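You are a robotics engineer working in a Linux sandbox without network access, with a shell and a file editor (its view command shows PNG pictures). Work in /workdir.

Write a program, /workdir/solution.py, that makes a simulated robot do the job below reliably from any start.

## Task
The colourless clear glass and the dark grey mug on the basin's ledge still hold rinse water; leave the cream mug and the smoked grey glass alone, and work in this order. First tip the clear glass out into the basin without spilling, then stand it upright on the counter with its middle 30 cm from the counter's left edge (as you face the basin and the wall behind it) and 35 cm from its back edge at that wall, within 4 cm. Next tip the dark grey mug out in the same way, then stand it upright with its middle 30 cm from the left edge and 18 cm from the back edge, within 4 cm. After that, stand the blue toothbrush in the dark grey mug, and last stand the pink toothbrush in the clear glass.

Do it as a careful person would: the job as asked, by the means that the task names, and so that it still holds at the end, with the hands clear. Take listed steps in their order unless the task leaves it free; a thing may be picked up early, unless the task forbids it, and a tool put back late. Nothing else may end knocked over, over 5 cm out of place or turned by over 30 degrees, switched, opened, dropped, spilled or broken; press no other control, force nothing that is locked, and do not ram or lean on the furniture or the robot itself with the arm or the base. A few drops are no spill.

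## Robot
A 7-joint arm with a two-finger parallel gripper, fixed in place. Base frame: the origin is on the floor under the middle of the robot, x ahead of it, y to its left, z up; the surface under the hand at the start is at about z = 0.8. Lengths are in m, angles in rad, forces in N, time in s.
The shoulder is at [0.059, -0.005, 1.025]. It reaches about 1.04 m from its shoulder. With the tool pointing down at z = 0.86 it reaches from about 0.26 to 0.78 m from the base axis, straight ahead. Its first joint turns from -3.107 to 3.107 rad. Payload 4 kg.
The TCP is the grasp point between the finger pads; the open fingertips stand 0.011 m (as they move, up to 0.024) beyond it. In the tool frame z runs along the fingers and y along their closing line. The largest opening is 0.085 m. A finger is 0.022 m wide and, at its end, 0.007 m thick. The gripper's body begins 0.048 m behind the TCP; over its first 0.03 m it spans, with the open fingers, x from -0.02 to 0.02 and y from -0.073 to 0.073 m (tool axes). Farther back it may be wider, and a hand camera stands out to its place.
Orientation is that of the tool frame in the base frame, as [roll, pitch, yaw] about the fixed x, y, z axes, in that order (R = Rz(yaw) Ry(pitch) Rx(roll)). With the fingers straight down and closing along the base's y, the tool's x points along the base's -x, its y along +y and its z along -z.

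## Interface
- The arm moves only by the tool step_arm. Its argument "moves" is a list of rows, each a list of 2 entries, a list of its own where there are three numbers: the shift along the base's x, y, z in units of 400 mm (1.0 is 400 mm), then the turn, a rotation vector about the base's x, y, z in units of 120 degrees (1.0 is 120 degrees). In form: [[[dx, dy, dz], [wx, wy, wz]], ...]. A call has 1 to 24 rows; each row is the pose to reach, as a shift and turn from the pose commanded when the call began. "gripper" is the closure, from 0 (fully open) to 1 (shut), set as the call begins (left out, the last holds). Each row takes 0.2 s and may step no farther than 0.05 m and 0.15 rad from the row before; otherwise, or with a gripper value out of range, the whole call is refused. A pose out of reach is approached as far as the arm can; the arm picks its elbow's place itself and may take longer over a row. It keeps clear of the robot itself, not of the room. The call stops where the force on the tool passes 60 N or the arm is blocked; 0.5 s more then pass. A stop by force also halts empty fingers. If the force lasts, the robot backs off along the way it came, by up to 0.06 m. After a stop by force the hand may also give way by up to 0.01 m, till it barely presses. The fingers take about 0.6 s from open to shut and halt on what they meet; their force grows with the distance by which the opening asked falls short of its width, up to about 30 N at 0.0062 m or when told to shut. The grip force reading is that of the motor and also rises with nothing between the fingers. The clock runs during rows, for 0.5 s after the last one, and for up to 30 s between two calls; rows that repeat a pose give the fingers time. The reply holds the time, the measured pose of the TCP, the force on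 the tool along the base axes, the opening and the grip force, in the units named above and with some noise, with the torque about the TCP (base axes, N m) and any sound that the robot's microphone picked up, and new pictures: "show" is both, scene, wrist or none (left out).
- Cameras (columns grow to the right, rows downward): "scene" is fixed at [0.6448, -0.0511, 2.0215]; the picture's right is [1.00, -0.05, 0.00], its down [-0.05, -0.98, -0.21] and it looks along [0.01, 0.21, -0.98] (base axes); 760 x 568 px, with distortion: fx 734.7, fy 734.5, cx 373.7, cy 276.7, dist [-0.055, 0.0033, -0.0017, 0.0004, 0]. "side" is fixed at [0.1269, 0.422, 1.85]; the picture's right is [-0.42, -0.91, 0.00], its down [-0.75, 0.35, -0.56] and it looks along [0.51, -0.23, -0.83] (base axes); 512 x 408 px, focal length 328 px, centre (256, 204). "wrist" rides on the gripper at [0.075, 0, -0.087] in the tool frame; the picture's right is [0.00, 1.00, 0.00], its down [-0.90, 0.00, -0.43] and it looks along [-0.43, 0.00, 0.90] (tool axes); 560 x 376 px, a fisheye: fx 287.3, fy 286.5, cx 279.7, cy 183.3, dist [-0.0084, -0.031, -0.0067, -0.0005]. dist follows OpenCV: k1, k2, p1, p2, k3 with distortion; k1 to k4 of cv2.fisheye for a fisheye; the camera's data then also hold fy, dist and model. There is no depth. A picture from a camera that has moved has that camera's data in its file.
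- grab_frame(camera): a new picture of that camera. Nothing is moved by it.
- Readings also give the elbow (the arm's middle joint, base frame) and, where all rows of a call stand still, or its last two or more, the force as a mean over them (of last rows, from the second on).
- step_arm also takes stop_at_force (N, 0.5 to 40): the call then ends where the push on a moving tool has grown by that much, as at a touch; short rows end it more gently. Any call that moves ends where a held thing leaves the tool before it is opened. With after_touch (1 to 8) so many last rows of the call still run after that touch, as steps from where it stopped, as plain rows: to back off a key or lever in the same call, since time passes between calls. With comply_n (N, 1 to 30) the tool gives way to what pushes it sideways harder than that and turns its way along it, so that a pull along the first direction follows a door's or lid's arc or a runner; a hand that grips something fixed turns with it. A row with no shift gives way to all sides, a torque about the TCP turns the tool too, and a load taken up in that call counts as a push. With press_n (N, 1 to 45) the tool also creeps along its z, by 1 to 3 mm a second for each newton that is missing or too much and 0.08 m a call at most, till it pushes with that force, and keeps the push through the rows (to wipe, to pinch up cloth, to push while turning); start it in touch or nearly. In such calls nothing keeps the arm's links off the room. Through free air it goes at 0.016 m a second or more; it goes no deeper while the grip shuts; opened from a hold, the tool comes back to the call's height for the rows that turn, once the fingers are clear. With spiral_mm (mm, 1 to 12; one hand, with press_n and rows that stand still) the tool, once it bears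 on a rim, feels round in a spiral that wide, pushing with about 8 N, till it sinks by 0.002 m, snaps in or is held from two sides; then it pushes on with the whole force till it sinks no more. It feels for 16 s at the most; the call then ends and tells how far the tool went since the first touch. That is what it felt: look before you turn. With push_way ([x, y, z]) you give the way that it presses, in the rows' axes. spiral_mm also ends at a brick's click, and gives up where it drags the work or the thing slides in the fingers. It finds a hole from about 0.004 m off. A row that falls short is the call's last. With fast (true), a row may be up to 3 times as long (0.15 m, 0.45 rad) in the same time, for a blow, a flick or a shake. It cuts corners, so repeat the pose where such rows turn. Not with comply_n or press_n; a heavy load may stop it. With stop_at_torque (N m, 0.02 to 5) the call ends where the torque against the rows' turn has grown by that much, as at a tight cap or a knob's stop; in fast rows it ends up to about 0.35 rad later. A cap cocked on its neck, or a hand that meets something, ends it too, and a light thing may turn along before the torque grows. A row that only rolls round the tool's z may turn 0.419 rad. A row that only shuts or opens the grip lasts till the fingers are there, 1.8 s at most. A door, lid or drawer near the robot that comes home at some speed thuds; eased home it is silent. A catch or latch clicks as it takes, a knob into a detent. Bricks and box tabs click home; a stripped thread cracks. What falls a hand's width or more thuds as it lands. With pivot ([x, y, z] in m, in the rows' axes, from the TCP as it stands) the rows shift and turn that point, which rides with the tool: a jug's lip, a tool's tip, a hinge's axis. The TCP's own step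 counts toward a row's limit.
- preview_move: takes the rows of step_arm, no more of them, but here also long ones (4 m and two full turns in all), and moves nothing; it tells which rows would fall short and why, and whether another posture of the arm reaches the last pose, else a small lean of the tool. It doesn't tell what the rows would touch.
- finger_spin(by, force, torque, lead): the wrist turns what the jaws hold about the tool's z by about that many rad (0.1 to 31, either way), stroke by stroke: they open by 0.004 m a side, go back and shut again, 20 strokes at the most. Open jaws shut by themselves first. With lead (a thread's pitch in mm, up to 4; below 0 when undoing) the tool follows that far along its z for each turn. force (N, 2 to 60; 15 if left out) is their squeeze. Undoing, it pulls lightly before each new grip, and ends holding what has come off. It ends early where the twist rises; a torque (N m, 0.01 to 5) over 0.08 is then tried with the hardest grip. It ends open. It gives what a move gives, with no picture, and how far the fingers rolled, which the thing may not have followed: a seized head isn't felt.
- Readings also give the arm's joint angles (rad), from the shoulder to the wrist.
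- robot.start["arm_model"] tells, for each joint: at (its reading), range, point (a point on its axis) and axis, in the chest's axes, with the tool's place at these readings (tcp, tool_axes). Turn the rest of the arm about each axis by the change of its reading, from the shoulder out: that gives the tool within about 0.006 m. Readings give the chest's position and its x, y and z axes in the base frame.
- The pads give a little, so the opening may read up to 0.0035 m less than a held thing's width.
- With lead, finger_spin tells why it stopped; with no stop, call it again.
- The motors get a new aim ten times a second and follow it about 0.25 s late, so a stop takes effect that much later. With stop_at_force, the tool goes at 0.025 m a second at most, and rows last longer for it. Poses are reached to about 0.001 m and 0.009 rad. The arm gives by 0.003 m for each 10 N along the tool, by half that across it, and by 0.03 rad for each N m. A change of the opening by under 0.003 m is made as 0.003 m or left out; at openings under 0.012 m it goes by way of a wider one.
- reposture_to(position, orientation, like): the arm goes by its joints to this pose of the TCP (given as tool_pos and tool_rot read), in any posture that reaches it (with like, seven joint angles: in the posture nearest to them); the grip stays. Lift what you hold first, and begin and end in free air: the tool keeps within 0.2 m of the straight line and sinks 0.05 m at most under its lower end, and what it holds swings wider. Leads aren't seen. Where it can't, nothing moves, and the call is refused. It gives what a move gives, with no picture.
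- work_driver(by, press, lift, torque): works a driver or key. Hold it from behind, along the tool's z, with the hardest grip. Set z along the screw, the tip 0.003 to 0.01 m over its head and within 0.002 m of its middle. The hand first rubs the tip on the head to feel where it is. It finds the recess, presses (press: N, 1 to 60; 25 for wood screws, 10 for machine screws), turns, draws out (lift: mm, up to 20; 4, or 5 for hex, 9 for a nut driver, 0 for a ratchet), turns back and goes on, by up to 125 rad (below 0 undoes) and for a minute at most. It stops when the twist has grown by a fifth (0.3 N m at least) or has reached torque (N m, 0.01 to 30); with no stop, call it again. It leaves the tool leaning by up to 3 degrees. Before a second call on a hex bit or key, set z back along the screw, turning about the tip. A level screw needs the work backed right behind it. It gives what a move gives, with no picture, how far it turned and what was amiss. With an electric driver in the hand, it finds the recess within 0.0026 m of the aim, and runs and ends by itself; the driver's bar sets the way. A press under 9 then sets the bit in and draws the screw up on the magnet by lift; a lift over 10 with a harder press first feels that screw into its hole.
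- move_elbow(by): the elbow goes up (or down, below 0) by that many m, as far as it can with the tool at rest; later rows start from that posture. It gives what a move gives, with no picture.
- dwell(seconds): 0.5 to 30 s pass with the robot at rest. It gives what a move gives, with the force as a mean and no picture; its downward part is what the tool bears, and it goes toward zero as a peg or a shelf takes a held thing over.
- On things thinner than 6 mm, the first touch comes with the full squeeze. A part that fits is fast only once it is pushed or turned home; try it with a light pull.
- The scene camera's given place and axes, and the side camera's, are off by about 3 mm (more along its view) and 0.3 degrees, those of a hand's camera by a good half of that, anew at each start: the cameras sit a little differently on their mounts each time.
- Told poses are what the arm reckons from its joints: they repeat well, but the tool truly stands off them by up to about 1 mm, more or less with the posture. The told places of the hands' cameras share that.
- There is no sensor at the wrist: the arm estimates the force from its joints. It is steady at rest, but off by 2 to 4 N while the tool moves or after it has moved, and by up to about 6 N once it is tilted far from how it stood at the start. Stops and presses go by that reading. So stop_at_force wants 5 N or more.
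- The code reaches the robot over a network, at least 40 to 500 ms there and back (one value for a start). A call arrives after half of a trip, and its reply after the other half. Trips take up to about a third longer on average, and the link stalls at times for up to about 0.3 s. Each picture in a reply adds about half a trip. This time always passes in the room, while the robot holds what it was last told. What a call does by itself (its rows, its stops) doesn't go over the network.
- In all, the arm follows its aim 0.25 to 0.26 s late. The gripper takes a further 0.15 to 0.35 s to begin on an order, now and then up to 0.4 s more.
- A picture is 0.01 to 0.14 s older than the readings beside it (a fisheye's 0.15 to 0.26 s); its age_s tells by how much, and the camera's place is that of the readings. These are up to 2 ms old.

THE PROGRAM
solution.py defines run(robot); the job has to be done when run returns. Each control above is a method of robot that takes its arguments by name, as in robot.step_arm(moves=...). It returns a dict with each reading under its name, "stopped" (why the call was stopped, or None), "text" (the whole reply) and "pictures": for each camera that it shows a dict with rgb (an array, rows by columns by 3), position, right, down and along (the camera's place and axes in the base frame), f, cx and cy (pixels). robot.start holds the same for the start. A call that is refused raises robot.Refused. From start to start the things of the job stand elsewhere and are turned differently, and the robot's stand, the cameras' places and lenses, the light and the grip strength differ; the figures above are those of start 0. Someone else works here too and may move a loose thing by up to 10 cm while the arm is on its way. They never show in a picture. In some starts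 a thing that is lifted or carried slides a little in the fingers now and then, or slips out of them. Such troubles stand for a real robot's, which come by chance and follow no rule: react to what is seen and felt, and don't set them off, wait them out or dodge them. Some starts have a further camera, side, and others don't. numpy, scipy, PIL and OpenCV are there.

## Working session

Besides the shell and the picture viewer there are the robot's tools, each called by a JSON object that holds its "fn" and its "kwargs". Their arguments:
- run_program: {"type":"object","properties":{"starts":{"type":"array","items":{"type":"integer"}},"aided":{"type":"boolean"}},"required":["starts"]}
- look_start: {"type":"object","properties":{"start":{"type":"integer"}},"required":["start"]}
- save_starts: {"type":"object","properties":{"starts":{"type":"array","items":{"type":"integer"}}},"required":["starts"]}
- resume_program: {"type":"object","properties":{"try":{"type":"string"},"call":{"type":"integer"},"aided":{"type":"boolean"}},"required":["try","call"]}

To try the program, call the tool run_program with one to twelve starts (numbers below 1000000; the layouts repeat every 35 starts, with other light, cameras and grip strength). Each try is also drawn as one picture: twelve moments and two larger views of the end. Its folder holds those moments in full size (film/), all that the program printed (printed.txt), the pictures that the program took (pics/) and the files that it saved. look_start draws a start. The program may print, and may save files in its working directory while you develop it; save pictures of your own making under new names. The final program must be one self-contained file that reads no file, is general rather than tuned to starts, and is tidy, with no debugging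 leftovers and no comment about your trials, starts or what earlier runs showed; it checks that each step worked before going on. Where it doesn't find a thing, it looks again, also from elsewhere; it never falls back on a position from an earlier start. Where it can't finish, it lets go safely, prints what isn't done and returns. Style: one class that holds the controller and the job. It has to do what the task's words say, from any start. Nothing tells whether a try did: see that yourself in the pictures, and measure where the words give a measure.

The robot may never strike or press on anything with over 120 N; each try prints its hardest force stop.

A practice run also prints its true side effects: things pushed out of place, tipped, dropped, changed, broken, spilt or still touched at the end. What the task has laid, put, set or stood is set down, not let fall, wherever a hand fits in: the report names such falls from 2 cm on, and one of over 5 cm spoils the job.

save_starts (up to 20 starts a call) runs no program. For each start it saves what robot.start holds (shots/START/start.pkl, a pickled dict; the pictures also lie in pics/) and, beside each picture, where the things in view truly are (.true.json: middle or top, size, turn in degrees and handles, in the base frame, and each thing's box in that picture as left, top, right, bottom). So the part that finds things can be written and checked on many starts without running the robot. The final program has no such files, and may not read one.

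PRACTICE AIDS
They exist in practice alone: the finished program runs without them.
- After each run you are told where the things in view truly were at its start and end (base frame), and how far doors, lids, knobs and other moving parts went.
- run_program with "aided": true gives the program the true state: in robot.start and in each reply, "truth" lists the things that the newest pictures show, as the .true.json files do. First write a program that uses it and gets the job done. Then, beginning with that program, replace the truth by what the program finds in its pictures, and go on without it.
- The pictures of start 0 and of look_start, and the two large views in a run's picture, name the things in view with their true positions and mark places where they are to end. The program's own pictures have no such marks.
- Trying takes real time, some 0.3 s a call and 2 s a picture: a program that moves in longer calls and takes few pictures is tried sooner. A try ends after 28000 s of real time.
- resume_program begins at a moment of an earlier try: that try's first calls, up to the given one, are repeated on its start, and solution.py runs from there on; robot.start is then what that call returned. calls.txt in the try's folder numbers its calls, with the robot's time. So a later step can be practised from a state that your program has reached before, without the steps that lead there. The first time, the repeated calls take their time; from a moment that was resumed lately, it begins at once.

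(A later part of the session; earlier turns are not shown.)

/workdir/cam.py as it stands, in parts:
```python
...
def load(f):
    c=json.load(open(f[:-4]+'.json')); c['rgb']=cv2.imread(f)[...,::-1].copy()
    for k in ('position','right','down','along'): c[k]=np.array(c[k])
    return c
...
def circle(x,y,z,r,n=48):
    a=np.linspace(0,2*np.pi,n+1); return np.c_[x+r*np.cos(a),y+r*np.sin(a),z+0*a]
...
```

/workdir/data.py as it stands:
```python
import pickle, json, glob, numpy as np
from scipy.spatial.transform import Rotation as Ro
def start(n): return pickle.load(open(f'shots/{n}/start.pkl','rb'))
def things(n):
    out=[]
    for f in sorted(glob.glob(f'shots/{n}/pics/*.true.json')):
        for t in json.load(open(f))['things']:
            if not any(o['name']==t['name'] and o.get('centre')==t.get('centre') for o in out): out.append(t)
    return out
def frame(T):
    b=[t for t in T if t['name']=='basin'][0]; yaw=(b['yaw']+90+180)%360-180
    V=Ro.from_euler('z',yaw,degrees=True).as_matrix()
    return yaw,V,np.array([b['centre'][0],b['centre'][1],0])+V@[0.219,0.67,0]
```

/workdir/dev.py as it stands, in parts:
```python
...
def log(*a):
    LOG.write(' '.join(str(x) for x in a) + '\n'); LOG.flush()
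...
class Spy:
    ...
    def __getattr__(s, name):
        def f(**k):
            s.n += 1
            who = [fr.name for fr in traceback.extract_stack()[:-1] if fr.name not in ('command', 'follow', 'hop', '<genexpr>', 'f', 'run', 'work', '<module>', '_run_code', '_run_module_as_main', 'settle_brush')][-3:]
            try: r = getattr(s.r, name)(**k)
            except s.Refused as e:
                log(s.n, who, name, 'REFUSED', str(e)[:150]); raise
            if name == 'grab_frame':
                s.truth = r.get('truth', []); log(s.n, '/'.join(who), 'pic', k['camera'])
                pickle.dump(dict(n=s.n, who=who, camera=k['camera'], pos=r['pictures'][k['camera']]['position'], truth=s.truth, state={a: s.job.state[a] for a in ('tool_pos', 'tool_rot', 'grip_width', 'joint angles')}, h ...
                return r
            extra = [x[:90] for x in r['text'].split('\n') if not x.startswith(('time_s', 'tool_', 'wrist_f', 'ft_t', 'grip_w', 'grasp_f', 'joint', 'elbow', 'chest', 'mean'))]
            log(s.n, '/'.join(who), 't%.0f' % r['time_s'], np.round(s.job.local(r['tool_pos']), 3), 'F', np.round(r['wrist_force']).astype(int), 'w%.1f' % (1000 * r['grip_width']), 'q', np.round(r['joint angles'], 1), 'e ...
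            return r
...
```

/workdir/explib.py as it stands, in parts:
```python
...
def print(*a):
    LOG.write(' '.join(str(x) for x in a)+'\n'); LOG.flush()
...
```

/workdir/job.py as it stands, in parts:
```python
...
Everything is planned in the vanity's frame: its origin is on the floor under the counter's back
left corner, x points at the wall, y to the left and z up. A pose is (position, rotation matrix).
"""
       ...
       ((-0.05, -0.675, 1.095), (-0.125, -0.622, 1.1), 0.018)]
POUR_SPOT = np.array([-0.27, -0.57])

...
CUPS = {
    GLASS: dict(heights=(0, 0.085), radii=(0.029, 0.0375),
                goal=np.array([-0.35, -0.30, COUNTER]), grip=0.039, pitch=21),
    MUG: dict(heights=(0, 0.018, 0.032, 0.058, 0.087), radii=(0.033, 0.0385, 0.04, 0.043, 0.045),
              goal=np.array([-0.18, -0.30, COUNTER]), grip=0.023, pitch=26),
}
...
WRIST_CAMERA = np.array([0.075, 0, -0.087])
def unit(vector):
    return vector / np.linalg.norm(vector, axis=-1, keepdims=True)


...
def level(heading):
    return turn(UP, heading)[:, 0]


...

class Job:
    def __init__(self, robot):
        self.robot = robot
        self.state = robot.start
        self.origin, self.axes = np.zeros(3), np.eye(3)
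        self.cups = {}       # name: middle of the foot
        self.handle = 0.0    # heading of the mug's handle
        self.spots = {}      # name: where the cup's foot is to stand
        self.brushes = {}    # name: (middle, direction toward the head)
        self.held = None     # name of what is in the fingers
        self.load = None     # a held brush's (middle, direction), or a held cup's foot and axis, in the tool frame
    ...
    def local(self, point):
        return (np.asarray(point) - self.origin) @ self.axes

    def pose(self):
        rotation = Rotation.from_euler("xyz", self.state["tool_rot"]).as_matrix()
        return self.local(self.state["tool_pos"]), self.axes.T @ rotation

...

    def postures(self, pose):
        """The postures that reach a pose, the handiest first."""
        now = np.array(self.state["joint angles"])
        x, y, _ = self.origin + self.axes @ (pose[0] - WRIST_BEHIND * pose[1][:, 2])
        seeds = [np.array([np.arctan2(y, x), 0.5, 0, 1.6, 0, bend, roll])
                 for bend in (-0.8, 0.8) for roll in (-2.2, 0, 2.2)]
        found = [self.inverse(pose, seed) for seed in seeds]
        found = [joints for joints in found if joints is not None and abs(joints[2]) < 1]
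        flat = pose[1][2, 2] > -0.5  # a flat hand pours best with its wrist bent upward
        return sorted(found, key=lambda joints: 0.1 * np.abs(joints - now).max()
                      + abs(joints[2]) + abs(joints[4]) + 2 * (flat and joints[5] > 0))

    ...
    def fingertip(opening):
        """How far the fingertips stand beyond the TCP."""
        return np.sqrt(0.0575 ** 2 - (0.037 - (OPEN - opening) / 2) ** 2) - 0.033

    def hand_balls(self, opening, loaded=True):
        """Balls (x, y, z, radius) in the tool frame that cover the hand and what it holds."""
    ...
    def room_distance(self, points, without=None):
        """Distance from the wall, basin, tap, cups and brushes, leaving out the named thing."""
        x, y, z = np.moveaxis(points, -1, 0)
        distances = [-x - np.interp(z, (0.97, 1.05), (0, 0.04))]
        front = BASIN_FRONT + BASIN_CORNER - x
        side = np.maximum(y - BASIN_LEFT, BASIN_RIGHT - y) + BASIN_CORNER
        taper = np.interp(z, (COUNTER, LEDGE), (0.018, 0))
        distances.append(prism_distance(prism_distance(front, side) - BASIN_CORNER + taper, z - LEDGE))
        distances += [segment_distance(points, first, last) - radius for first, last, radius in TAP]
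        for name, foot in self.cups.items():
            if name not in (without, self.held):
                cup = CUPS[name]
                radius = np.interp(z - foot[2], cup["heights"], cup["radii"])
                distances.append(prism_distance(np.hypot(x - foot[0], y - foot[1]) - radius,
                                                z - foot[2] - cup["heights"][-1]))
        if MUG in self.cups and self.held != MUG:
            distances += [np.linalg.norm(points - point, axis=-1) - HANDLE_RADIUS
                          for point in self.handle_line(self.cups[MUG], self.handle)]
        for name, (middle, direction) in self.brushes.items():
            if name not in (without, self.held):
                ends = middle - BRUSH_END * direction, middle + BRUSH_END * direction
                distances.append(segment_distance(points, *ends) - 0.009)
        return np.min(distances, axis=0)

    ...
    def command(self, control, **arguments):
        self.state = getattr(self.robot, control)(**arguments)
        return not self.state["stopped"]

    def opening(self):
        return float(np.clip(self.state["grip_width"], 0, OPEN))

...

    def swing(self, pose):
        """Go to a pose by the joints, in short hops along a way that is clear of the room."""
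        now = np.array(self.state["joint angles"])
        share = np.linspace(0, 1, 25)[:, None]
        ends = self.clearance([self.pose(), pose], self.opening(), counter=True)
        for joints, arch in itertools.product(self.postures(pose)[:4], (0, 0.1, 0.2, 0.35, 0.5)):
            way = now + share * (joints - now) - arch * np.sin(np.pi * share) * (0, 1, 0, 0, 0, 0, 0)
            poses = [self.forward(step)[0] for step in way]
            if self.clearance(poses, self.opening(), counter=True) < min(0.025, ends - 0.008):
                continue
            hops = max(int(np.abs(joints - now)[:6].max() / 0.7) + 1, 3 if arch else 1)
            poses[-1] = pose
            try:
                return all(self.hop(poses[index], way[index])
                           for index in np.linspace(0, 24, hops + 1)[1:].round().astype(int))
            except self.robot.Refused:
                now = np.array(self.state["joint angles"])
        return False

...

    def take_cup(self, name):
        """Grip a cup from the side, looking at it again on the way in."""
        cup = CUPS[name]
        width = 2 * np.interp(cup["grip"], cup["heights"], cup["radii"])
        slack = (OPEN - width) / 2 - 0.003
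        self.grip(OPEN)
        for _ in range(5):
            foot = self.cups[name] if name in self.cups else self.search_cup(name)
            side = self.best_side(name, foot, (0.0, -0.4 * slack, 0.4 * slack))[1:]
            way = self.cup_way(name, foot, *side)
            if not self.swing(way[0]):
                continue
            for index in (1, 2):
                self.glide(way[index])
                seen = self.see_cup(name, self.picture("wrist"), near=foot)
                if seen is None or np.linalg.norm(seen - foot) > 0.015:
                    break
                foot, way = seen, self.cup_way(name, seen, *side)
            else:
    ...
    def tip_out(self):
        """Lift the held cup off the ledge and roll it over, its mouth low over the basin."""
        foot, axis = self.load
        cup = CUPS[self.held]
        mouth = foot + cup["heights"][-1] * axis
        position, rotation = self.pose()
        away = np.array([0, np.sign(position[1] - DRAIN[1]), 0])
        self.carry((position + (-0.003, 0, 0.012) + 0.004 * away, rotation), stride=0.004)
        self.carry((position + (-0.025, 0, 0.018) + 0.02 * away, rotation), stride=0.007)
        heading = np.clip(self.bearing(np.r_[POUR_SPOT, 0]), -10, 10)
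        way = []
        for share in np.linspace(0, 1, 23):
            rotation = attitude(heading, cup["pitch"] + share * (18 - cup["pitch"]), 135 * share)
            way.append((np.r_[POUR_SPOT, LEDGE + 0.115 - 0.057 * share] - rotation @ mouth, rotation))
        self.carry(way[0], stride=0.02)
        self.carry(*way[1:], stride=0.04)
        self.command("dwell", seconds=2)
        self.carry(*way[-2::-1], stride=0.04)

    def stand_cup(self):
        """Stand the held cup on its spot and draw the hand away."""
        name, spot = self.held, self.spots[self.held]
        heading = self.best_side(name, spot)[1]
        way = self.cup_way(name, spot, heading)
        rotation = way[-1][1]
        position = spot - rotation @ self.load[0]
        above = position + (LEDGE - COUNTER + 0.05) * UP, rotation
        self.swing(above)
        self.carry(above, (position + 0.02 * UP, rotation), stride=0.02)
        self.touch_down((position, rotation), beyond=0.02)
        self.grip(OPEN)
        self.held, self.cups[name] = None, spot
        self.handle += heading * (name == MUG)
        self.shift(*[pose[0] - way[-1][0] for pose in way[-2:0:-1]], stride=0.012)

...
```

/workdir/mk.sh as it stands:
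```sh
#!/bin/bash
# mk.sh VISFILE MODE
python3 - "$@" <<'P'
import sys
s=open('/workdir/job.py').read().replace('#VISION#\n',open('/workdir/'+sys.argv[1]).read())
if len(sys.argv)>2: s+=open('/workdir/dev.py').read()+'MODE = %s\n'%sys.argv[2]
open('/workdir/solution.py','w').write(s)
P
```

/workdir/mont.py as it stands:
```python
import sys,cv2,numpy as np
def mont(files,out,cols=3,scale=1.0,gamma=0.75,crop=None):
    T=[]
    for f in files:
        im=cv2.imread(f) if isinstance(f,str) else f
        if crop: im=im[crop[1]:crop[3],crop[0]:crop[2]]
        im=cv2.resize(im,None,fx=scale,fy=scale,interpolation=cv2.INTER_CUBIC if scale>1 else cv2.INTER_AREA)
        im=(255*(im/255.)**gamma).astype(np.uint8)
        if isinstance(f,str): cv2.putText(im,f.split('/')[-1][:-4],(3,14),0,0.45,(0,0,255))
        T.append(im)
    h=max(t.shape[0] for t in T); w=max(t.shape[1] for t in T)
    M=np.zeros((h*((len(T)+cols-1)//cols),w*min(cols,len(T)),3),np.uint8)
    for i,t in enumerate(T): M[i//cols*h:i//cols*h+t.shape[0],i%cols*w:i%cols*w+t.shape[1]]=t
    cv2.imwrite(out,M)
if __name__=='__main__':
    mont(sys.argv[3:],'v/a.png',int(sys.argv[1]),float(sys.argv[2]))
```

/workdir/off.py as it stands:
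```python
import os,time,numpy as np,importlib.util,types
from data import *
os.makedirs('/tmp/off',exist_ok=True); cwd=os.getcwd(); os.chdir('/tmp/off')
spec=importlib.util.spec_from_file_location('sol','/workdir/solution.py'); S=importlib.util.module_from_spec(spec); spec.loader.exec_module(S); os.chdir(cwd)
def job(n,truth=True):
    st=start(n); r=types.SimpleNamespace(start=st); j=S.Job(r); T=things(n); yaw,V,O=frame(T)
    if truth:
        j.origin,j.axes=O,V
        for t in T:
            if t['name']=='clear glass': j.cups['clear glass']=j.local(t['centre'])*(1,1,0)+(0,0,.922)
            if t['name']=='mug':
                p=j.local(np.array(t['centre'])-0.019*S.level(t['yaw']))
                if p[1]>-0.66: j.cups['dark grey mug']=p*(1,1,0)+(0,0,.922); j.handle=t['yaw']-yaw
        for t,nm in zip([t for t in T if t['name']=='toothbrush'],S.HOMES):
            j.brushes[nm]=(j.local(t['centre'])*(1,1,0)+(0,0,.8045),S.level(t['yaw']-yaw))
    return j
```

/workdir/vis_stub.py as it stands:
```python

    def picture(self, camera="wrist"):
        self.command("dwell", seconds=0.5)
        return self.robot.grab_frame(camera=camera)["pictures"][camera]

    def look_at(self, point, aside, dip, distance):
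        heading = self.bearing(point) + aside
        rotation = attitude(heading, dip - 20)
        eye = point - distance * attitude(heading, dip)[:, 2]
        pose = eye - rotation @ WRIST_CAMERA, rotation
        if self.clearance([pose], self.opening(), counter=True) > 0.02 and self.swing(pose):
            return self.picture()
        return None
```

```bash
cd /workdir
python3 - <<'E'
s=open('/workdir/job.py').read()
def rep(a,b):
    global s
    assert s.count(a)==1,(s.count(a),a); s=s.replace(a,b)
rep("distances = [-x - np.interp(z, (0.97, 1.05), (0, 0.04))]","distances = [-x - np.interp(z, *WALL_RELIEF)]")
rep("POUR_SPOT =","WALL_RELIEF = (0.99, 1.03, 1.2, 1.4), (0, 0.035, 0.12, 0.15)  # heights, and how far it stands out\nPOUR_SPOT =")
rep("""    def postures(self, pose):
        \"\"\"The postures that reach a pose, the handiest first.\"\"\"""","""    def postures(self, pose, for_cup=False):
        \"\"\"The postures that reach a pose, the handiest first; for a cup, with the wrist bent up.\"\"\"""")
rep("        flat = pose[1][2, 2] > -0.5  # a flat hand pours best with its wrist bent upward\n","")
rep("2 * (flat and joints[5] > 0)","2 * (for_cup and joints[5] > 0)")
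rep("def swing(self, pose):","def swing(self, pose, for_cup=False):")
rep("self.postures(pose)[:4]","self.postures(pose, for_cup)[:4]")
rep("if not self.swing(way[0]):","if not self.swing(way[0], for_cup=True):")
rep("self.swing(above)","self.swing(above, for_cup=True)")
rep("(-0.003, 0, 0.012) + 0.004 * away","(-0.008, 0, 0.01) + 0.005 * away")
rep("(-0.025, 0, 0.018) + 0.02 * away","(-0.03, 0, 0.018) + 0.022 * away")
open('/workdir/job.py','w').write(s)
E
./mk.sh vis_stub.py Collect
F=""; for n in 2 13 21; do F="$F $(ls runs/010_start$n/pics/*_wrist.png | sed -n '2,4p')"; done; python3 mont.py 3 1.0 $F
```

```text
(no output)
```

View /workdir/v/a.png

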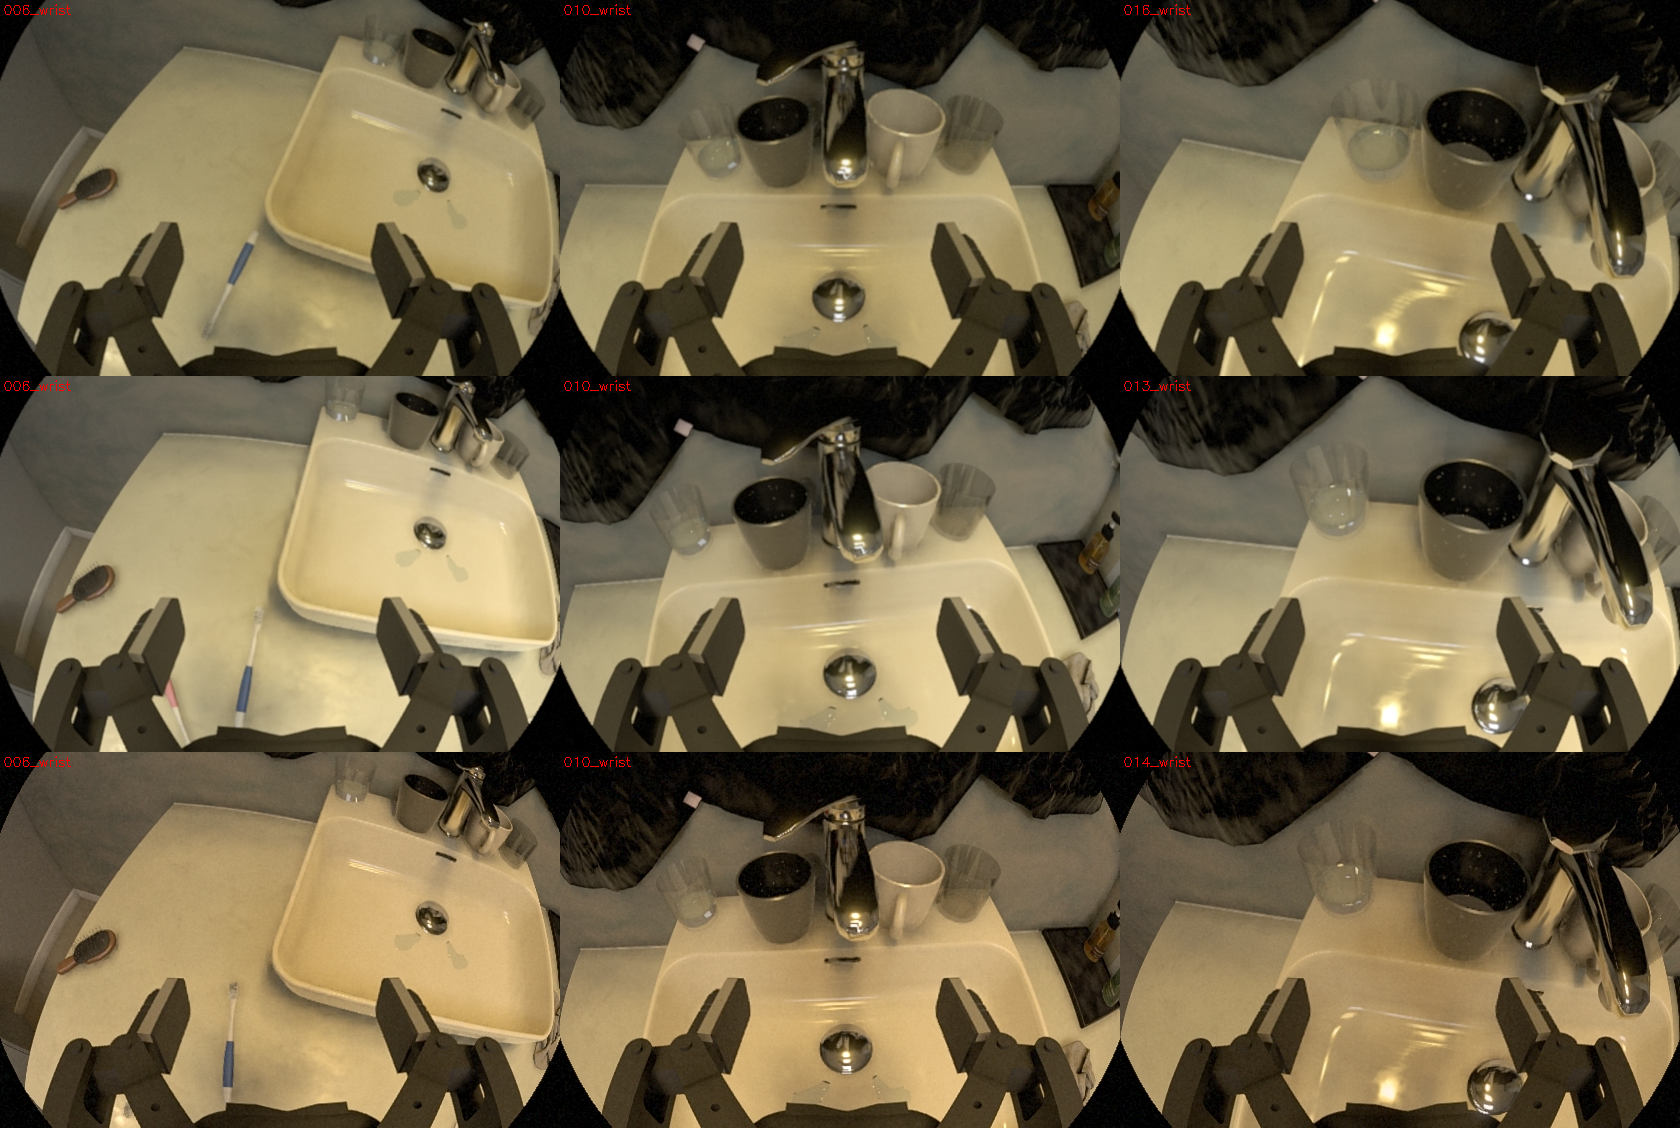

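```bash
cd /workdir && cat > vis.py <<'E'

    def view(self, picture):
        """A picture with the maps that the fits use; what the hand or the lens rim hides is NaN."""
        logs = np.log(picture["rgb"].astype(np.float32) + 12)
        smooth = cv2.GaussianBlur(logs, (0, 0), 1.0)
        slopes = edge_slopes(smooth)
        hidden = np.zeros(logs.shape[:2], np.uint8)
        if picture.get("model") == "fisheye":
            rows, columns = np.indices(hidden.shape)
            hidden[np.hypot(columns - picture["cx"], rows - picture["cy"]) > picture["f"]] = 1
            position, rotation = self.pose()
            balls = self.hand_balls(self.opening(), loaded=False)
            balls = balls[(balls[:, 2] > -0.12) & (balls[:, 0] < 0.04)]
            pixels = self.project(picture, position + balls[:, :3] @ rotation.T)
            sizes = picture["f"] * balls[:, 3] / np.linalg.norm(balls[:, :3] - WRIST_CAMERA, axis=1)
            for pixel, size in zip(pixels.round().astype(int), sizes):
                cv2.circle(hidden, pixel.tolist(), int(size) + 4, 1, -1)
        for image in (smooth, *slopes):
            image[hidden > 0] = np.nan
        return dict(picture, logs=smooth, slopes=slopes)

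    def picture(self, camera="wrist"):
        self.command("dwell", seconds=0.5)
        return self.view(self.robot.grab_frame(camera=camera)["pictures"][camera])

    def project(self, view, points):
        """The pixels at which a camera shows these points."""
        axes = np.array([view[name] for name in ("right", "down", "along")]) @ self.axes
        x, y, z = np.moveaxis((points - self.local(view["position"])) @ axes.T, -1, 0)
        k = view.get("dist", np.zeros(5))
        radius = np.hypot(x, y) + 1e-9
        if view.get("model") == "fisheye":
            angle = np.minimum(np.arctan2(radius, z), 1.4)
            scale = angle * np.polyval([*k[::-1], 1], angle ** 2) / radius
            u, v = x * scale, y * scale
        else:
            u, v = np.array([x, y]) / np.maximum(z, radius / 1.5)
            square = u * u + v * v
            scale = np.polyval([k[4], k[1], k[0], 1], square) + 2 * (k[2] * v + k[3] * u)
            u, v = u * scale + k[3] * square, v * scale + k[2] * square
        return np.stack([view["cx"] + view["f"] * u, view["cy"] + view.get("fy", view["f"]) * v], axis=-1)

    def edge_scores(self, view, curves):
        """How plainly each short curve (..., points, 3) shows as an edge; NaN where it is hidden."""
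        pixels = self.project(view, curves)
        middles = (pixels[..., 1:, :] + pixels[..., :-1, :]) / 2
        along = unit(np.diff(pixels, axis=-2) + 1e-9)
        by_column, by_row = (sample(image, middles) for image in view["slopes"])
        across = by_column * along[..., 1:] - by_row * along[..., :1]
        return np.linalg.norm(across.mean(axis=-2), axis=-1)
E
python3 - <<'E'
s=open('/workdir/job.py').read()
def rep(a,b):
    global s
    assert s.count(a)==1,(s.count(a),a); s=s.replace(a,b)
rep('''

class Job:''','''

def edge_slopes(image):
    """A colour picture's slopes by column and by row, as multiples of the slopes nearby."""
    slopes = [cv2.Sobel(image, cv2.CV_32F, *order, scale=1 / 8) for order in ((1, 0), (0, 1))]
    strength = np.sqrt((slopes[0] ** 2 + slopes[1] ** 2).sum(axis=2))
    nearby = cv2.GaussianBlur(np.nan_to_num(strength), (0, 0), 3)[..., None] + 0.003
    return [slope / nearby for slope in slopes]


def sample(image, pixels):
    """A picture's values at these pixels; NaN outside it."""
    rows = pixels.reshape(len(pixels), -1, 2).astype(np.float32)
    values = cv2.remap(image, rows, None, cv2.INTER_LINEAR, borderValue=(np.nan,) * 4)
    return values.reshape(pixels.shape[:-1] + image.shape[2:])


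class Job:''')
open('/workdir/job.py','w').write(s)
E
cat > ds.py <<'E'
# dataset of pictures with truth: items(glob) yields (job, view, meta)
from off import *
import cv2, cam, glob, pickle, re
np.set_printoptions(precision=4,suppress=True,linewidth=220)
UP=S.UP; level=S.level; turn=S.turn; unit=S.unit
def metas(d):
    out=[]
    with open(d+'/meta.pkl','rb') as f:
        while True:
            try: out.append(pickle.load(f))
            except EOFError: return out
def items(pattern, want=lambda m:True):
    for d in sorted(glob.glob(pattern)):
        n=int(d.split('start')[1]); j=job(n%35); O,V=j.origin,j.axes; j.cups={}; j.brushes={}
        files=[f for f in sorted(glob.glob(d+'/pics/*.png')) if not f.split('/')[-1].startswith('000')]
        M=metas(d); assert len(M)==len(files),(d,len(M),len(files))
        for i,(m,f) in enumerate(zip(M,files)):
            m['i']=i; m['file']=f; m['start']=n; m['tag']='%s:%s'%(d[5:],f.split('/')[-1][:3]); m['who']='/'.join(m['who'])
            if not want(m): continue
            p=cam.load(f); assert np.allclose(p['position'],m['pos'],atol=2e-4)
            j.origin,j.axes=O,V; j.state=m['state']; j.held=m['held']; j.load=m['load']; j.cups={}; j.brushes={}
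            m['cup']={}; m['brush']=[]
            for t in m['truth']:
                c=np.array(t.get('centre',[0,0,0]))
                if t['name'] in('clear glass','smoked glass'): m['cup'][t['name']]=j.local([c[0],c[1],t['foot_top_z'][0]])
                if t['name']=='mug':
                    dark=t['size'][0]>0.12; c=c-0.019*level(t['yaw']); q=j.local([c[0],c[1],t['foot_top_z'][0]]); dark=dark and q[1]>-0.66
                    m['cup'][S.MUG if dark else 'cream']=q
                    if dark: m['handle']=(t['yaw']-np.degrees(np.arctan2(V[1,0],V[0,0]))+180)%360-180
                if t['name']=='toothbrush': m['brush'].append((j.local(c),j.local(t['handles'][0]),t['yaw']-np.degrees(np.arctan2(V[1,0],V[0,0])),t['tilt']))
            yield j,j.view(p),m
def show(view,j=None,curves=(),gamma=.7):
    im=(255*(view['rgb'][...,::-1]/255.)**gamma).astype(np.uint8); im[np.isnan(view['logs'][...,0])]//=np.array([1,2,2],np.uint8)
    for c in curves:
        for p in j.project(view,c).reshape(-1,2):
            if 0<=p[0]<im.shape[1]-1 and 0<=p[1]<im.shape[0]-1: im[int(round(p[1])),int(round(p[0]))]=(0,0,255)
    return im
E
./mk.sh vis.py; cat > w2.py <<'E'
from ds import *
import mont
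def outline(name,feet,eye):
    cup=S.CUPS[name]; H,R=cup['heights'],cup['radii']
    toward=eye-feet; d=np.hypot(toward[:,0],toward[:,1])[:,None,None]; a0=np.arctan2(toward[:,1],toward[:,0])[:,None,None]
    def pts(a,r,z): return feet[:,None,None]+np.stack(np.broadcast_arrays(r*np.cos(a0+a),r*np.sin(a0+a),z),-1)
    def split(a,b,n): c=np.linspace(a,b,n+1); return np.linspace(c[:-1],c[1:],7,axis=1)
    z=split(0.004,H[-1]-0.008,3); r=np.interp(z,H,R); slope=(np.interp(z+.004,H,R)-np.interp(z-.004,H,R))/.008
    phi=np.arccos(np.clip((r+slope*(toward[:,2,None,None]-z))/d,-1,1))
    return np.concatenate([pts(split(0,2*np.pi,8),R[-1],H[-1]),pts(phi,r,z),pts(-phi,r,z),pts(split(-1,1,3)*phi[:,:1,:1],R[0],0.001),
       pts(split(0,2*np.pi,8),R[-1]-0.004,H[-1]), pts(split(0,2*np.pi,6),R[0]-0.002,0.008)],axis=1)
if __name__=='__main__':
  acc={}; ims=[]
  for j,v,m in list(x for p in('runs/008*','runs/010*') for x in [None])[:0]: pass
  for pat in('runs/008*','runs/010*'):
    for j,v,m in items(pat,lambda m:m['camera']=='wrist' and not('measure' in m['who'] or 'recheck' in m['who'])):
      eye=j.local(v['position'])
      for name in S.CUPS:
        if name not in m['cup']: continue
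        foot=m['cup'][name]; dist=np.linalg.norm(eye-foot)
        if dist>0.45: continue
        g=np.arange(-4,4.1)*0.001; feet=foot+np.stack(np.meshgrid(g,g,[0]),-1).reshape(-1,3)
        s=j.edge_scores(v,outline(name,feet,eye)); t=np.nan_to_num(s,nan=.4)[:,:17].mean(1); k=t.argmax()
        acc.setdefault((name,foot[2]>.9,dist>.26),[]).append(s[k])
        if m['start']==12 and dist<.3 and len(ims)<6: ims.append(show(v,j,[outline(name,feet[k:k+1],eye)]))
  np.set_printoptions(precision=1)
  for k,a in sorted(acc.items()):
    a=np.nanmean(a,0); print(k,len(acc[k]),'rim',a[:8],'side',a[8:14],'foot',a[14:17],'in',a[17:25],'floor',a[25:])
  mont.mont(ims,'v/a.png',3,1,1)
E
python3 w2.py 2>&1 | grep -v Warn
```

```text
('clear glass', np.False_, np.True_) 60 rim [0.5 1.  1.3 0.6 0.8 1.2 1.1 0.4] side [1.  1.  0.9 0.8 0.9 0.8] foot [1.  1.  0.9] in [0.3 0.4 0.3 0.5 0.4 0.4 0.4 0.4] floor [0.7 0.4 0.2 0.5 0.4 0.6]
('clear glass', np.True_, np.False_) 16 rim [0.8 0.5 0.7 0.5 0.4 1.  1.2 0.5] side [1.  0.6 0.7 0.7 0.9 0.7] foot [1.  1.3 1.2] in [0.4 0.5 0.2 0.2 0.3 0.3 0.4 0.2] floor [0.7 0.4 0.3 0.2 0.2 1. ]
('clear glass', np.True_, np.True_) 34 rim [0.5 0.6 1.  0.3 0.6 1.1 1.  0.9] side [1.1 0.6 0.8 1.  1.  0.8] foot [1.1 1.1 1.1] in [0.3 0.6 0.2 0.2 0.6 0.3 0.5 0.4] floor [0.9 0.5 0.3 0.4 0.4 1.2]
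('dark grey mug', np.False_, np.True_) 29 rim [1.  1.2 1.2 1.3 0.9 1.2 1.1 0.8] side [1.2 1.2 1.  1.4 1.8 1. ] foot [0.8 1.1 1.3] in [1.  0.7 0.6 0.8 1.2 1.4 1.2 1.2] floor [0.4 0.4 0.6 0.6 0.3 0.5]
('dark grey mug', np.True_, np.False_) 24 rim [1.  1.  1.2 1.2 1.3 0.6 0.4 0.6] side [1.4 1.1 0.9 1.5 2.1 1.9] foot [0.6 1.  1. ] in [1.1 0.6 0.7 0.8 1.1 1.4 1.5 1. ] floor [0.6 0.4 0.2 0.2 0.4 0.6]
('dark grey mug', np.True_, np.True_) 42 rim [0.7 0.8 0.9 1.4 1.5 1.  0.6 0.5] side [1.  1.2 1.  1.4 1.8 1.5] foot [1.3 1.6 1.3] in [1.2 1.  1.  1.1 1.2 1.2 1.3 1.2] floor [0.4 0.5 0.3 0.3 0.5 0.3]
```

View /workdir/v/a.png

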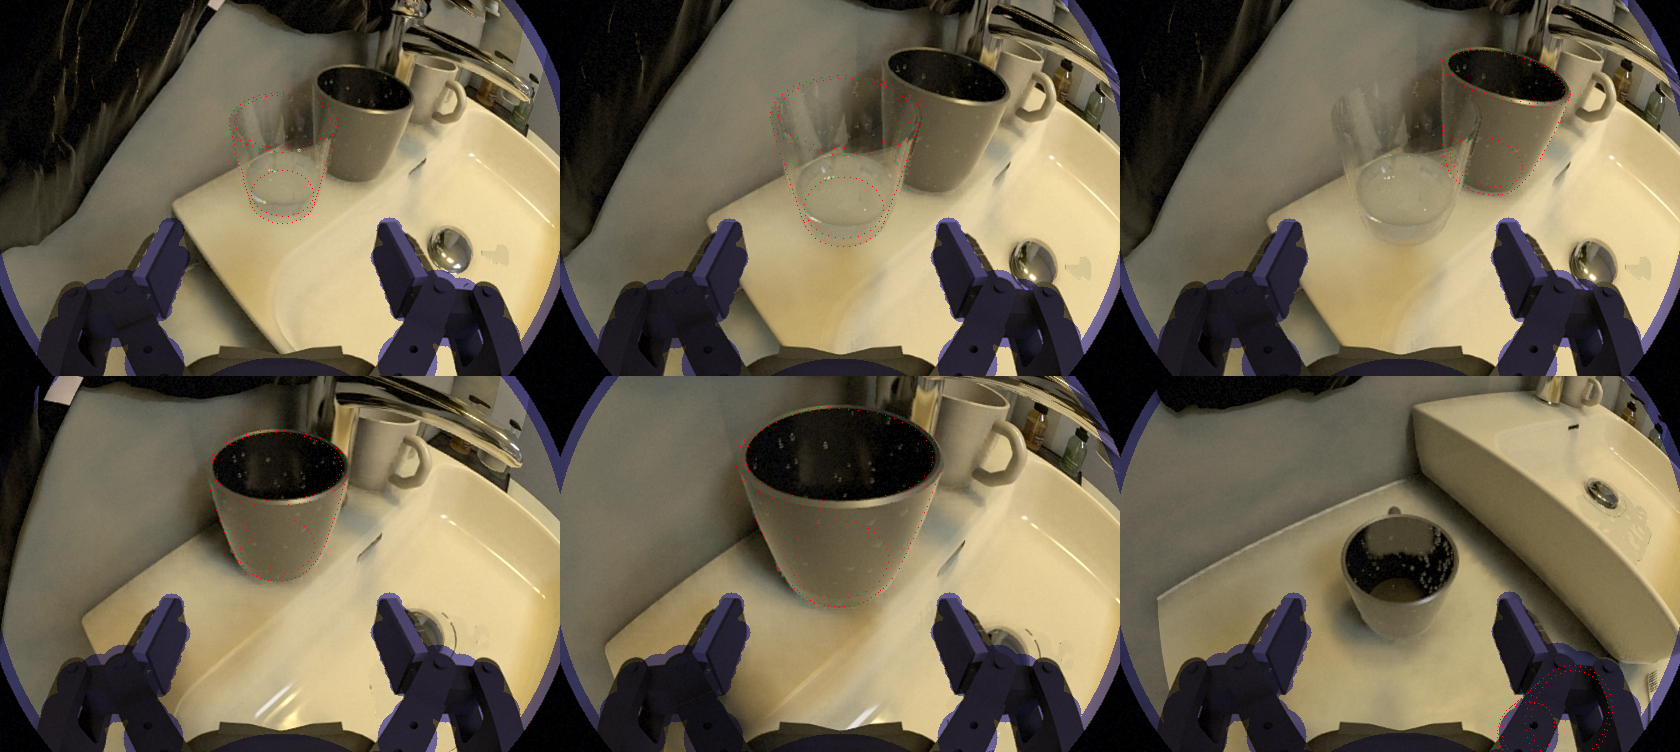

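```bash
cd /workdir && cat > w3.py <<'E'
from ds import *
from w2 import outline
def split(a,b,n): c=np.linspace(a,b,n+1); return np.linspace(c[:-1],c[1:],7,axis=1)
RS=np.arange(-6,3.1,1)*.001; ZS=np.arange(-4,4.1,1)*.001
acc={}; err={}
for pat in('runs/008*','runs/010*'):
  for j,v,m in items(pat,lambda m:m['camera']=='wrist' and not('measure' in m['who'] or 'recheck' in m['who'])):
    eye=j.local(v['position'])
    for name in S.CUPS:
      if name not in m['cup']: continue
      foot=m['cup'][name]; dist=np.linalg.norm(eye-foot)
      if dist>0.36: continue
      g=np.arange(-5,5.1)*0.001; feet=foot+np.stack(np.meshgrid(g,g,g),-1).reshape(-1,3)
      s=j.edge_scores(v,outline(name,feet,eye)[:,:25 if name==S.MUG else 17]); t=np.nan_to_num(s,nan=.4).mean(1); k=t.argmax()
      if np.isnan(s[k]).mean()>.1: continue
      f=feet[k]; e=(f-foot)@(np.array([v[a] for a in('right','down','along')])@j.axes).T
      if 'take_cup' in m['who'] or 'settle' in m['who']: err.setdefault(m['start'],[]).append('%s%s %.2f'%(name[0],(e*1000).round().astype(int),t[k]))
      cup=S.CUPS[name]; a0=np.arctan2(*(eye-f)[1::-1])
      for part,a,r0,z0 in(('near rim',split(-1,1,3),cup['radii'][-1],cup['heights'][-1]),('side rim',np.vstack([split(1.2,2,1),split(-2,-1.2,1)]),cup['radii'][-1],cup['heights'][-1]),('far rim',split(2.2,4.1,3),cup['radii'][-1],cup['heights'][-1]),('foot',split(-1.2,1.2,3),cup['radii'][0],0.001)):
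        r=r0+RS[:,None,None,None]; z=z0+ZS[None,:,None,None]
        P=f+np.stack(np.broadcast_arrays(r*np.cos(a0+a),r*np.sin(a0+a),z),-1)
        acc.setdefault((name,part),[]).append(j.edge_scores(v,P).mean(-1))
for k,a in acc.items():
  a=np.nanmean(a,0); print(k,'by r(-6..3) at z0',a[:,4].round(1),'best',RS[a.max(1).argmax()],ZS[a.max(0).argmax()],a.max().round(2))
for k,a in err.items(): print(k,' '.join(a))
E
python3 w3.py 2>&1 | grep -v Warn
```

```text
('clear glass', 'near rim') by r(-6..3) at z0 [0.3 0.3 0.3 0.4 0.5 0.6 0.6 0.5 0.3 0.3] best -0.002 -0.002 0.58
('clear glass', 'side rim') by r(-6..3) at z0 [0.5 0.5 0.4 0.3 0.4 0.9 1.3 0.9 0.5 0.3] best 0.0 0.0 1.3
('clear glass', 'far rim') by r(-6..3) at z0 [0.2 0.3 0.4 0.4 0.4 0.5 0.6 0.5 0.3 0.3] best 0.0 0.0 0.57
('clear glass', 'foot') by r(-6..3) at z0 [0.9 0.8 0.7 0.6 0.8 1.  1.1 0.9 0.7 0.5] best -0.001 -0.002 1.11
('dark grey mug', 'near rim') by r(-6..3) at z0 [0.9 1.4 1.7 1.3 0.6 0.5 0.5 0.4 0.2 0.2] best -0.003 0.001 1.73
('dark grey mug', 'side rim') by r(-6..3) at z0 [0.5 1.  1.3 1.2 0.9 0.9 0.8 0.7 0.5 0.4] best -0.004 0.0 1.33
('dark grey mug', 'far rim') by r(-6..3) at z0 [0.8 1.2 1.5 1.7 1.6 1.4 1.1 0.7 0.5 0.4] best -0.003 0.0 1.72
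('dark grey mug', 'foot') by r(-6..3) at z0 [0.5 0.5 0.5 0.6 0.9 1.1 1.2 1.1 0.8 0.6] best -0.002 -0.003 1.2
10 c[-2  0  0] 0.95 d[-3  1  2] 1.38 c[-2  0  1] 0.85 d[-4  1  0] 1.35 c[-2 -1 -2] 1.10 d[-2  1  1] 1.26 d[-1  2  0] 1.24
12 c[ 0 -1 -1] 0.74 d[-1  0  2] 1.31 c[ 0 -1  1] 0.72 d[-1  0  1] 1.29 c[-1 -1 -4] 1.01 d[-1  0  0] 1.25 d[-1  1  0] 1.23 d[-1 -1 -4] 1.25
16 c[-1  1 -1] 0.78 c[ 0  2 -3] 0.73 c[-1  0 -3] 0.85 d[ 0  3 -6] 1.21 d[ 1  2 -6] 1.18 d[ 0  0 -4] 1.13
17 c[ 0  2 -2] 1.01 d[-2  2 -2] 1.31 c[ 0  3 -3] 0.82 d[-2  3 -3] 1.29 c[ 1  2 -6] 1.04 d[ 0  4 -4] 1.29 d[ 0  4 -4] 1.21 d[ 1  1 -8] 1.19
25 c[-1 -2 -1] 0.82 d[-2 -1  0] 1.28 c[2 0 3] 0.71 d[-1  0  0] 1.30 c[ 0 -4 -3] 0.90 d[-2 -1  0] 1.23 d[ 0  0 -2] 1.18 d[ 0 -3 -4] 1.18
28 c[-4  2 -2] 0.99 c[-3  0 -4] 0.87 c[-3  0 -4] 0.98 d[-2  2 -5] 1.36 d[-1  2 -3] 1.32 d[-1  0 -3] 1.27
6 c[ 0  0 -4] 0.74 d[-2  1  2] 1.23 c[-1  1 -2] 0.69 d[-3  2  0] 1.25 c[-2 -1  0] 0.91 d[-1  2  0] 1.19 d[-2  1  0] 1.15 d[-2  0 -3] 1.12
8 c[-2 -1 -4] 0.87 d[-4 -1 -3] 1.19 c[-3 -2 -3] 0.78 d[-4 -1 -2] 1.11 c[-4 -3 -4] 0.87 d[-3  0 -2] 1.14 d[-3  0 -2] 1.14 d[-4 -1 -4] 1.05
```

```bash
cd /workdir && cat > w4.py <<'E'
from ds import *
import itertools, mont
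def climb(score,start,steps,reach,rounds=4):
    best=np.array(start,float); steps=np.array(steps,float)
    for _ in range(rounds):
        offs=np.array(list(itertools.product(*[range(-r,r+1) for r in reach])))
        trials=best+offs*steps; s=score(trials); best=trials[s.argmax()]; steps=steps/2.5; reach=[min(r,2) for r in reach]
    return best,s.max()
def pads(j,dg=0,dt=0,dx=0):
    gap=j.state['grip_width']/2+dg; tip=j.fingertip(j.opening())+dt
    c=[]
    for s in(1,-1):
        c+=[np.linspace((-0.011+dx,s*gap,tip-0.002),(-0.011+dx,s*gap,tip-0.018),9),np.linspace((-0.011+dx,s*gap,tip-0.018),(-0.011+dx,s*gap,tip-0.034),9),
            np.linspace((-0.009,s*gap,tip),(0,s*gap,tip),9),np.linspace((0,s*gap,tip),(0.009,s*gap,tip),9)]
    return np.array(c)
def calib(j,v,**k):
    p,R=j.pose(); C=pads(j,**k)
    return climb(lambda t:np.nan_to_num(j.edge_scores(v,p+(C-t[:,None,None])@R.T)).mean(1),(0,0,0),(0.001,0.001,0.001),(7,7,7))
if __name__=='__main__':
  res={}; ims=[]
  for pat in('runs/008*','runs/010*'):
    for j,v,m in items(pat,lambda m:m['camera']=='wrist' and m['state']['grip_width']>0.08 and m['i']<5):
      raw=cam.load(m['file']); raw['model']='x'; vv=j.view(raw); vv['model']='fisheye'
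      o,s=calib(j,vv); res.setdefault(m['tag'].split(':')[0],[]).append('%s %.1f'%((o*1000).round(1),s))
      if m['i']==0 and len(ims)<2: p,R=j.pose(); ims.append(show(vv,j,[p+(pads(j)-o)@R.T])[200:340,100:460])
  for k,a in res.items(): print(k,' '.join(a))
  mont.mont(ims,'v/a.png',2,2,1)
E
python3 w4.py 2>&1 | grep -v Warn
```

```text
008_start10 [ 0.8  1.1 -1.2] 2.4 [ 1.4  0.8 -0.9] 2.3 [ 1.1  1.2 -1.1] 2.3 [ 1.3  1.2 -1. ] 2.4 [ 1.5  1.  -1.2] 2.2
008_start12 [-0.7  0.4 -0.4] 2.4 [-0.3  0.2 -0.3] 1.9 [ 0.1 -0.3 -1.2] 2.1 [-0.8  0.3 -0.9] 2.3 [-0.2  0.1 -0.2] 2.4
008_start16 [-1.1  0.2  1.9] 2.3 [-0.1 -0.1  2.1] 2.3 [-0.2 -0.1  2.2] 2.3 [-1.  0.  3.] 2.1 [ 0.4 -0.3  2.2] 2.1
008_start17 [ 1.8 -1.1  1.3] 2.4 [ 2.2 -1.5  1.8] 2.4 [ 1.8 -1.   1.8] 2.4 [ 2.2 -1.3  1.3] 2.2 [ 2.2 -0.7  2.2] 2.4
008_start25 [-0.8 -0.4 -1.3] 2.4 [-0.3 -0.3 -1.5] 2.0 [-0.9 -0.5 -1.2] 2.1 [-0.8  0.2 -1.1] 2.3 [-1.1 -0.2 -1.3] 2.3
008_start28 [0.5 2.2 0.4] 2.5 [0.1 2.4 0.4] 2.5 [-0.5  2.5  0.2] 2.5 [0.2 2.3 0.5] 2.4 [ 1.2  1.8 -0.3] 2.4
008_start6 [ 1.1  0.9 -0.3] 2.2 [ 1.3  1.2 -0.2] 1.7 [ 1.5  1.2 -0.3] 1.9 [ 1.1  1.2 -0.4] 2.2 [ 1.6  0.8 -0.2] 2.1
008_start8 [-2.7  1.6  1.8] 2.1 [-2.   2.1  2.8] 2.1 [-1.9  2.2  2.4] 2.1 [-1.3  1.8  1.4] 2.0 [-1.   1.5  2. ] 2.1
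010_start10 [ 1.   0.9 -1.6] 2.4 [ 1.1  0.9 -1.3] 2.4 [ 0.8  0.8 -1.3] 2.4 [ 0.7  0.8 -1.2] 2.4
010_start13 [-3.1  0.2  2.4] 2.2 [-3.  -0.1  2.5] 2.3 [-3.2 -0.2  2.9] 2.2 [-3.2 -0.4  2.5] 2.1
010_start14 [-1.4 -0.2 -0.7] 2.3 [-1.5 -0.5 -0.4] 2.4 [-1.5 -0.3 -1.1] 2.3 [-1.6 -0.7 -0.7] 2.3
010_start15 [ 2.8  0.8 -3.2] 2.4 [ 2.5  0.5 -3.1] 2.5 [ 2.7  0.7 -3.1] 2.3 [ 2.5  0.8 -3.2] 2.5
010_start16 [-0.3  0.1  2.2] 2.3 [-0.4 -0.1  1.9] 2.3 [-0.6 -0.1  2. ] 2.3 [-0.6 -0.3  1.9] 2.2
010_start18 [0.1 2.3 3.1] 2.3 [0.  2.5 3.6] 2.3 [0.  2.5 3.4] 2.1 [0.1 2.7 3.4] 2.3
010_start2 [-1.2  1.9  0.2] 2.2 [-1.3  1.8  0.7] 2.2 [-1.1  1.9  0.8] 2.2 [-1.1  1.4  0.2] 2.1
010_start21 [ 0.9 -1.7 -0.2] 2.4 [ 0.8 -2.  -0.4] 2.4 [ 1.  -1.7  0.1] 2.4 [ 1.1 -2.  -0.3] 2.4
010_start30 [-2.2 -0.5  0.7] 2.2 [-2.  -0.2  0.7] 2.2 [-2.   0.   0.5] 2.2 [-1.9 -0.3  0.9] 2.0
010_start5 [-1.8 -0.5  2.1] 2.1 [-1.6 -0.8  2.4] 2.1 [-1.5 -0.6  1.8] 2.0 [-1.7 -0.5  1.6] 1.9
010_start7 [ 1.8 -0.1 -2.1] 2.3 [ 1.8 -0.1 -2.1] 2.3 [ 1.9  0.  -2.1] 2.3 [ 1.6  0.2 -1.7] 2.0
010_start9 [ 2.9  1.7 -2.6] 2.5 [ 3.   1.7 -2.2] 2.5 [ 3.3  1.8 -2.4] 2.5 [ 3.2  1.7 -2.5] 2.3
```

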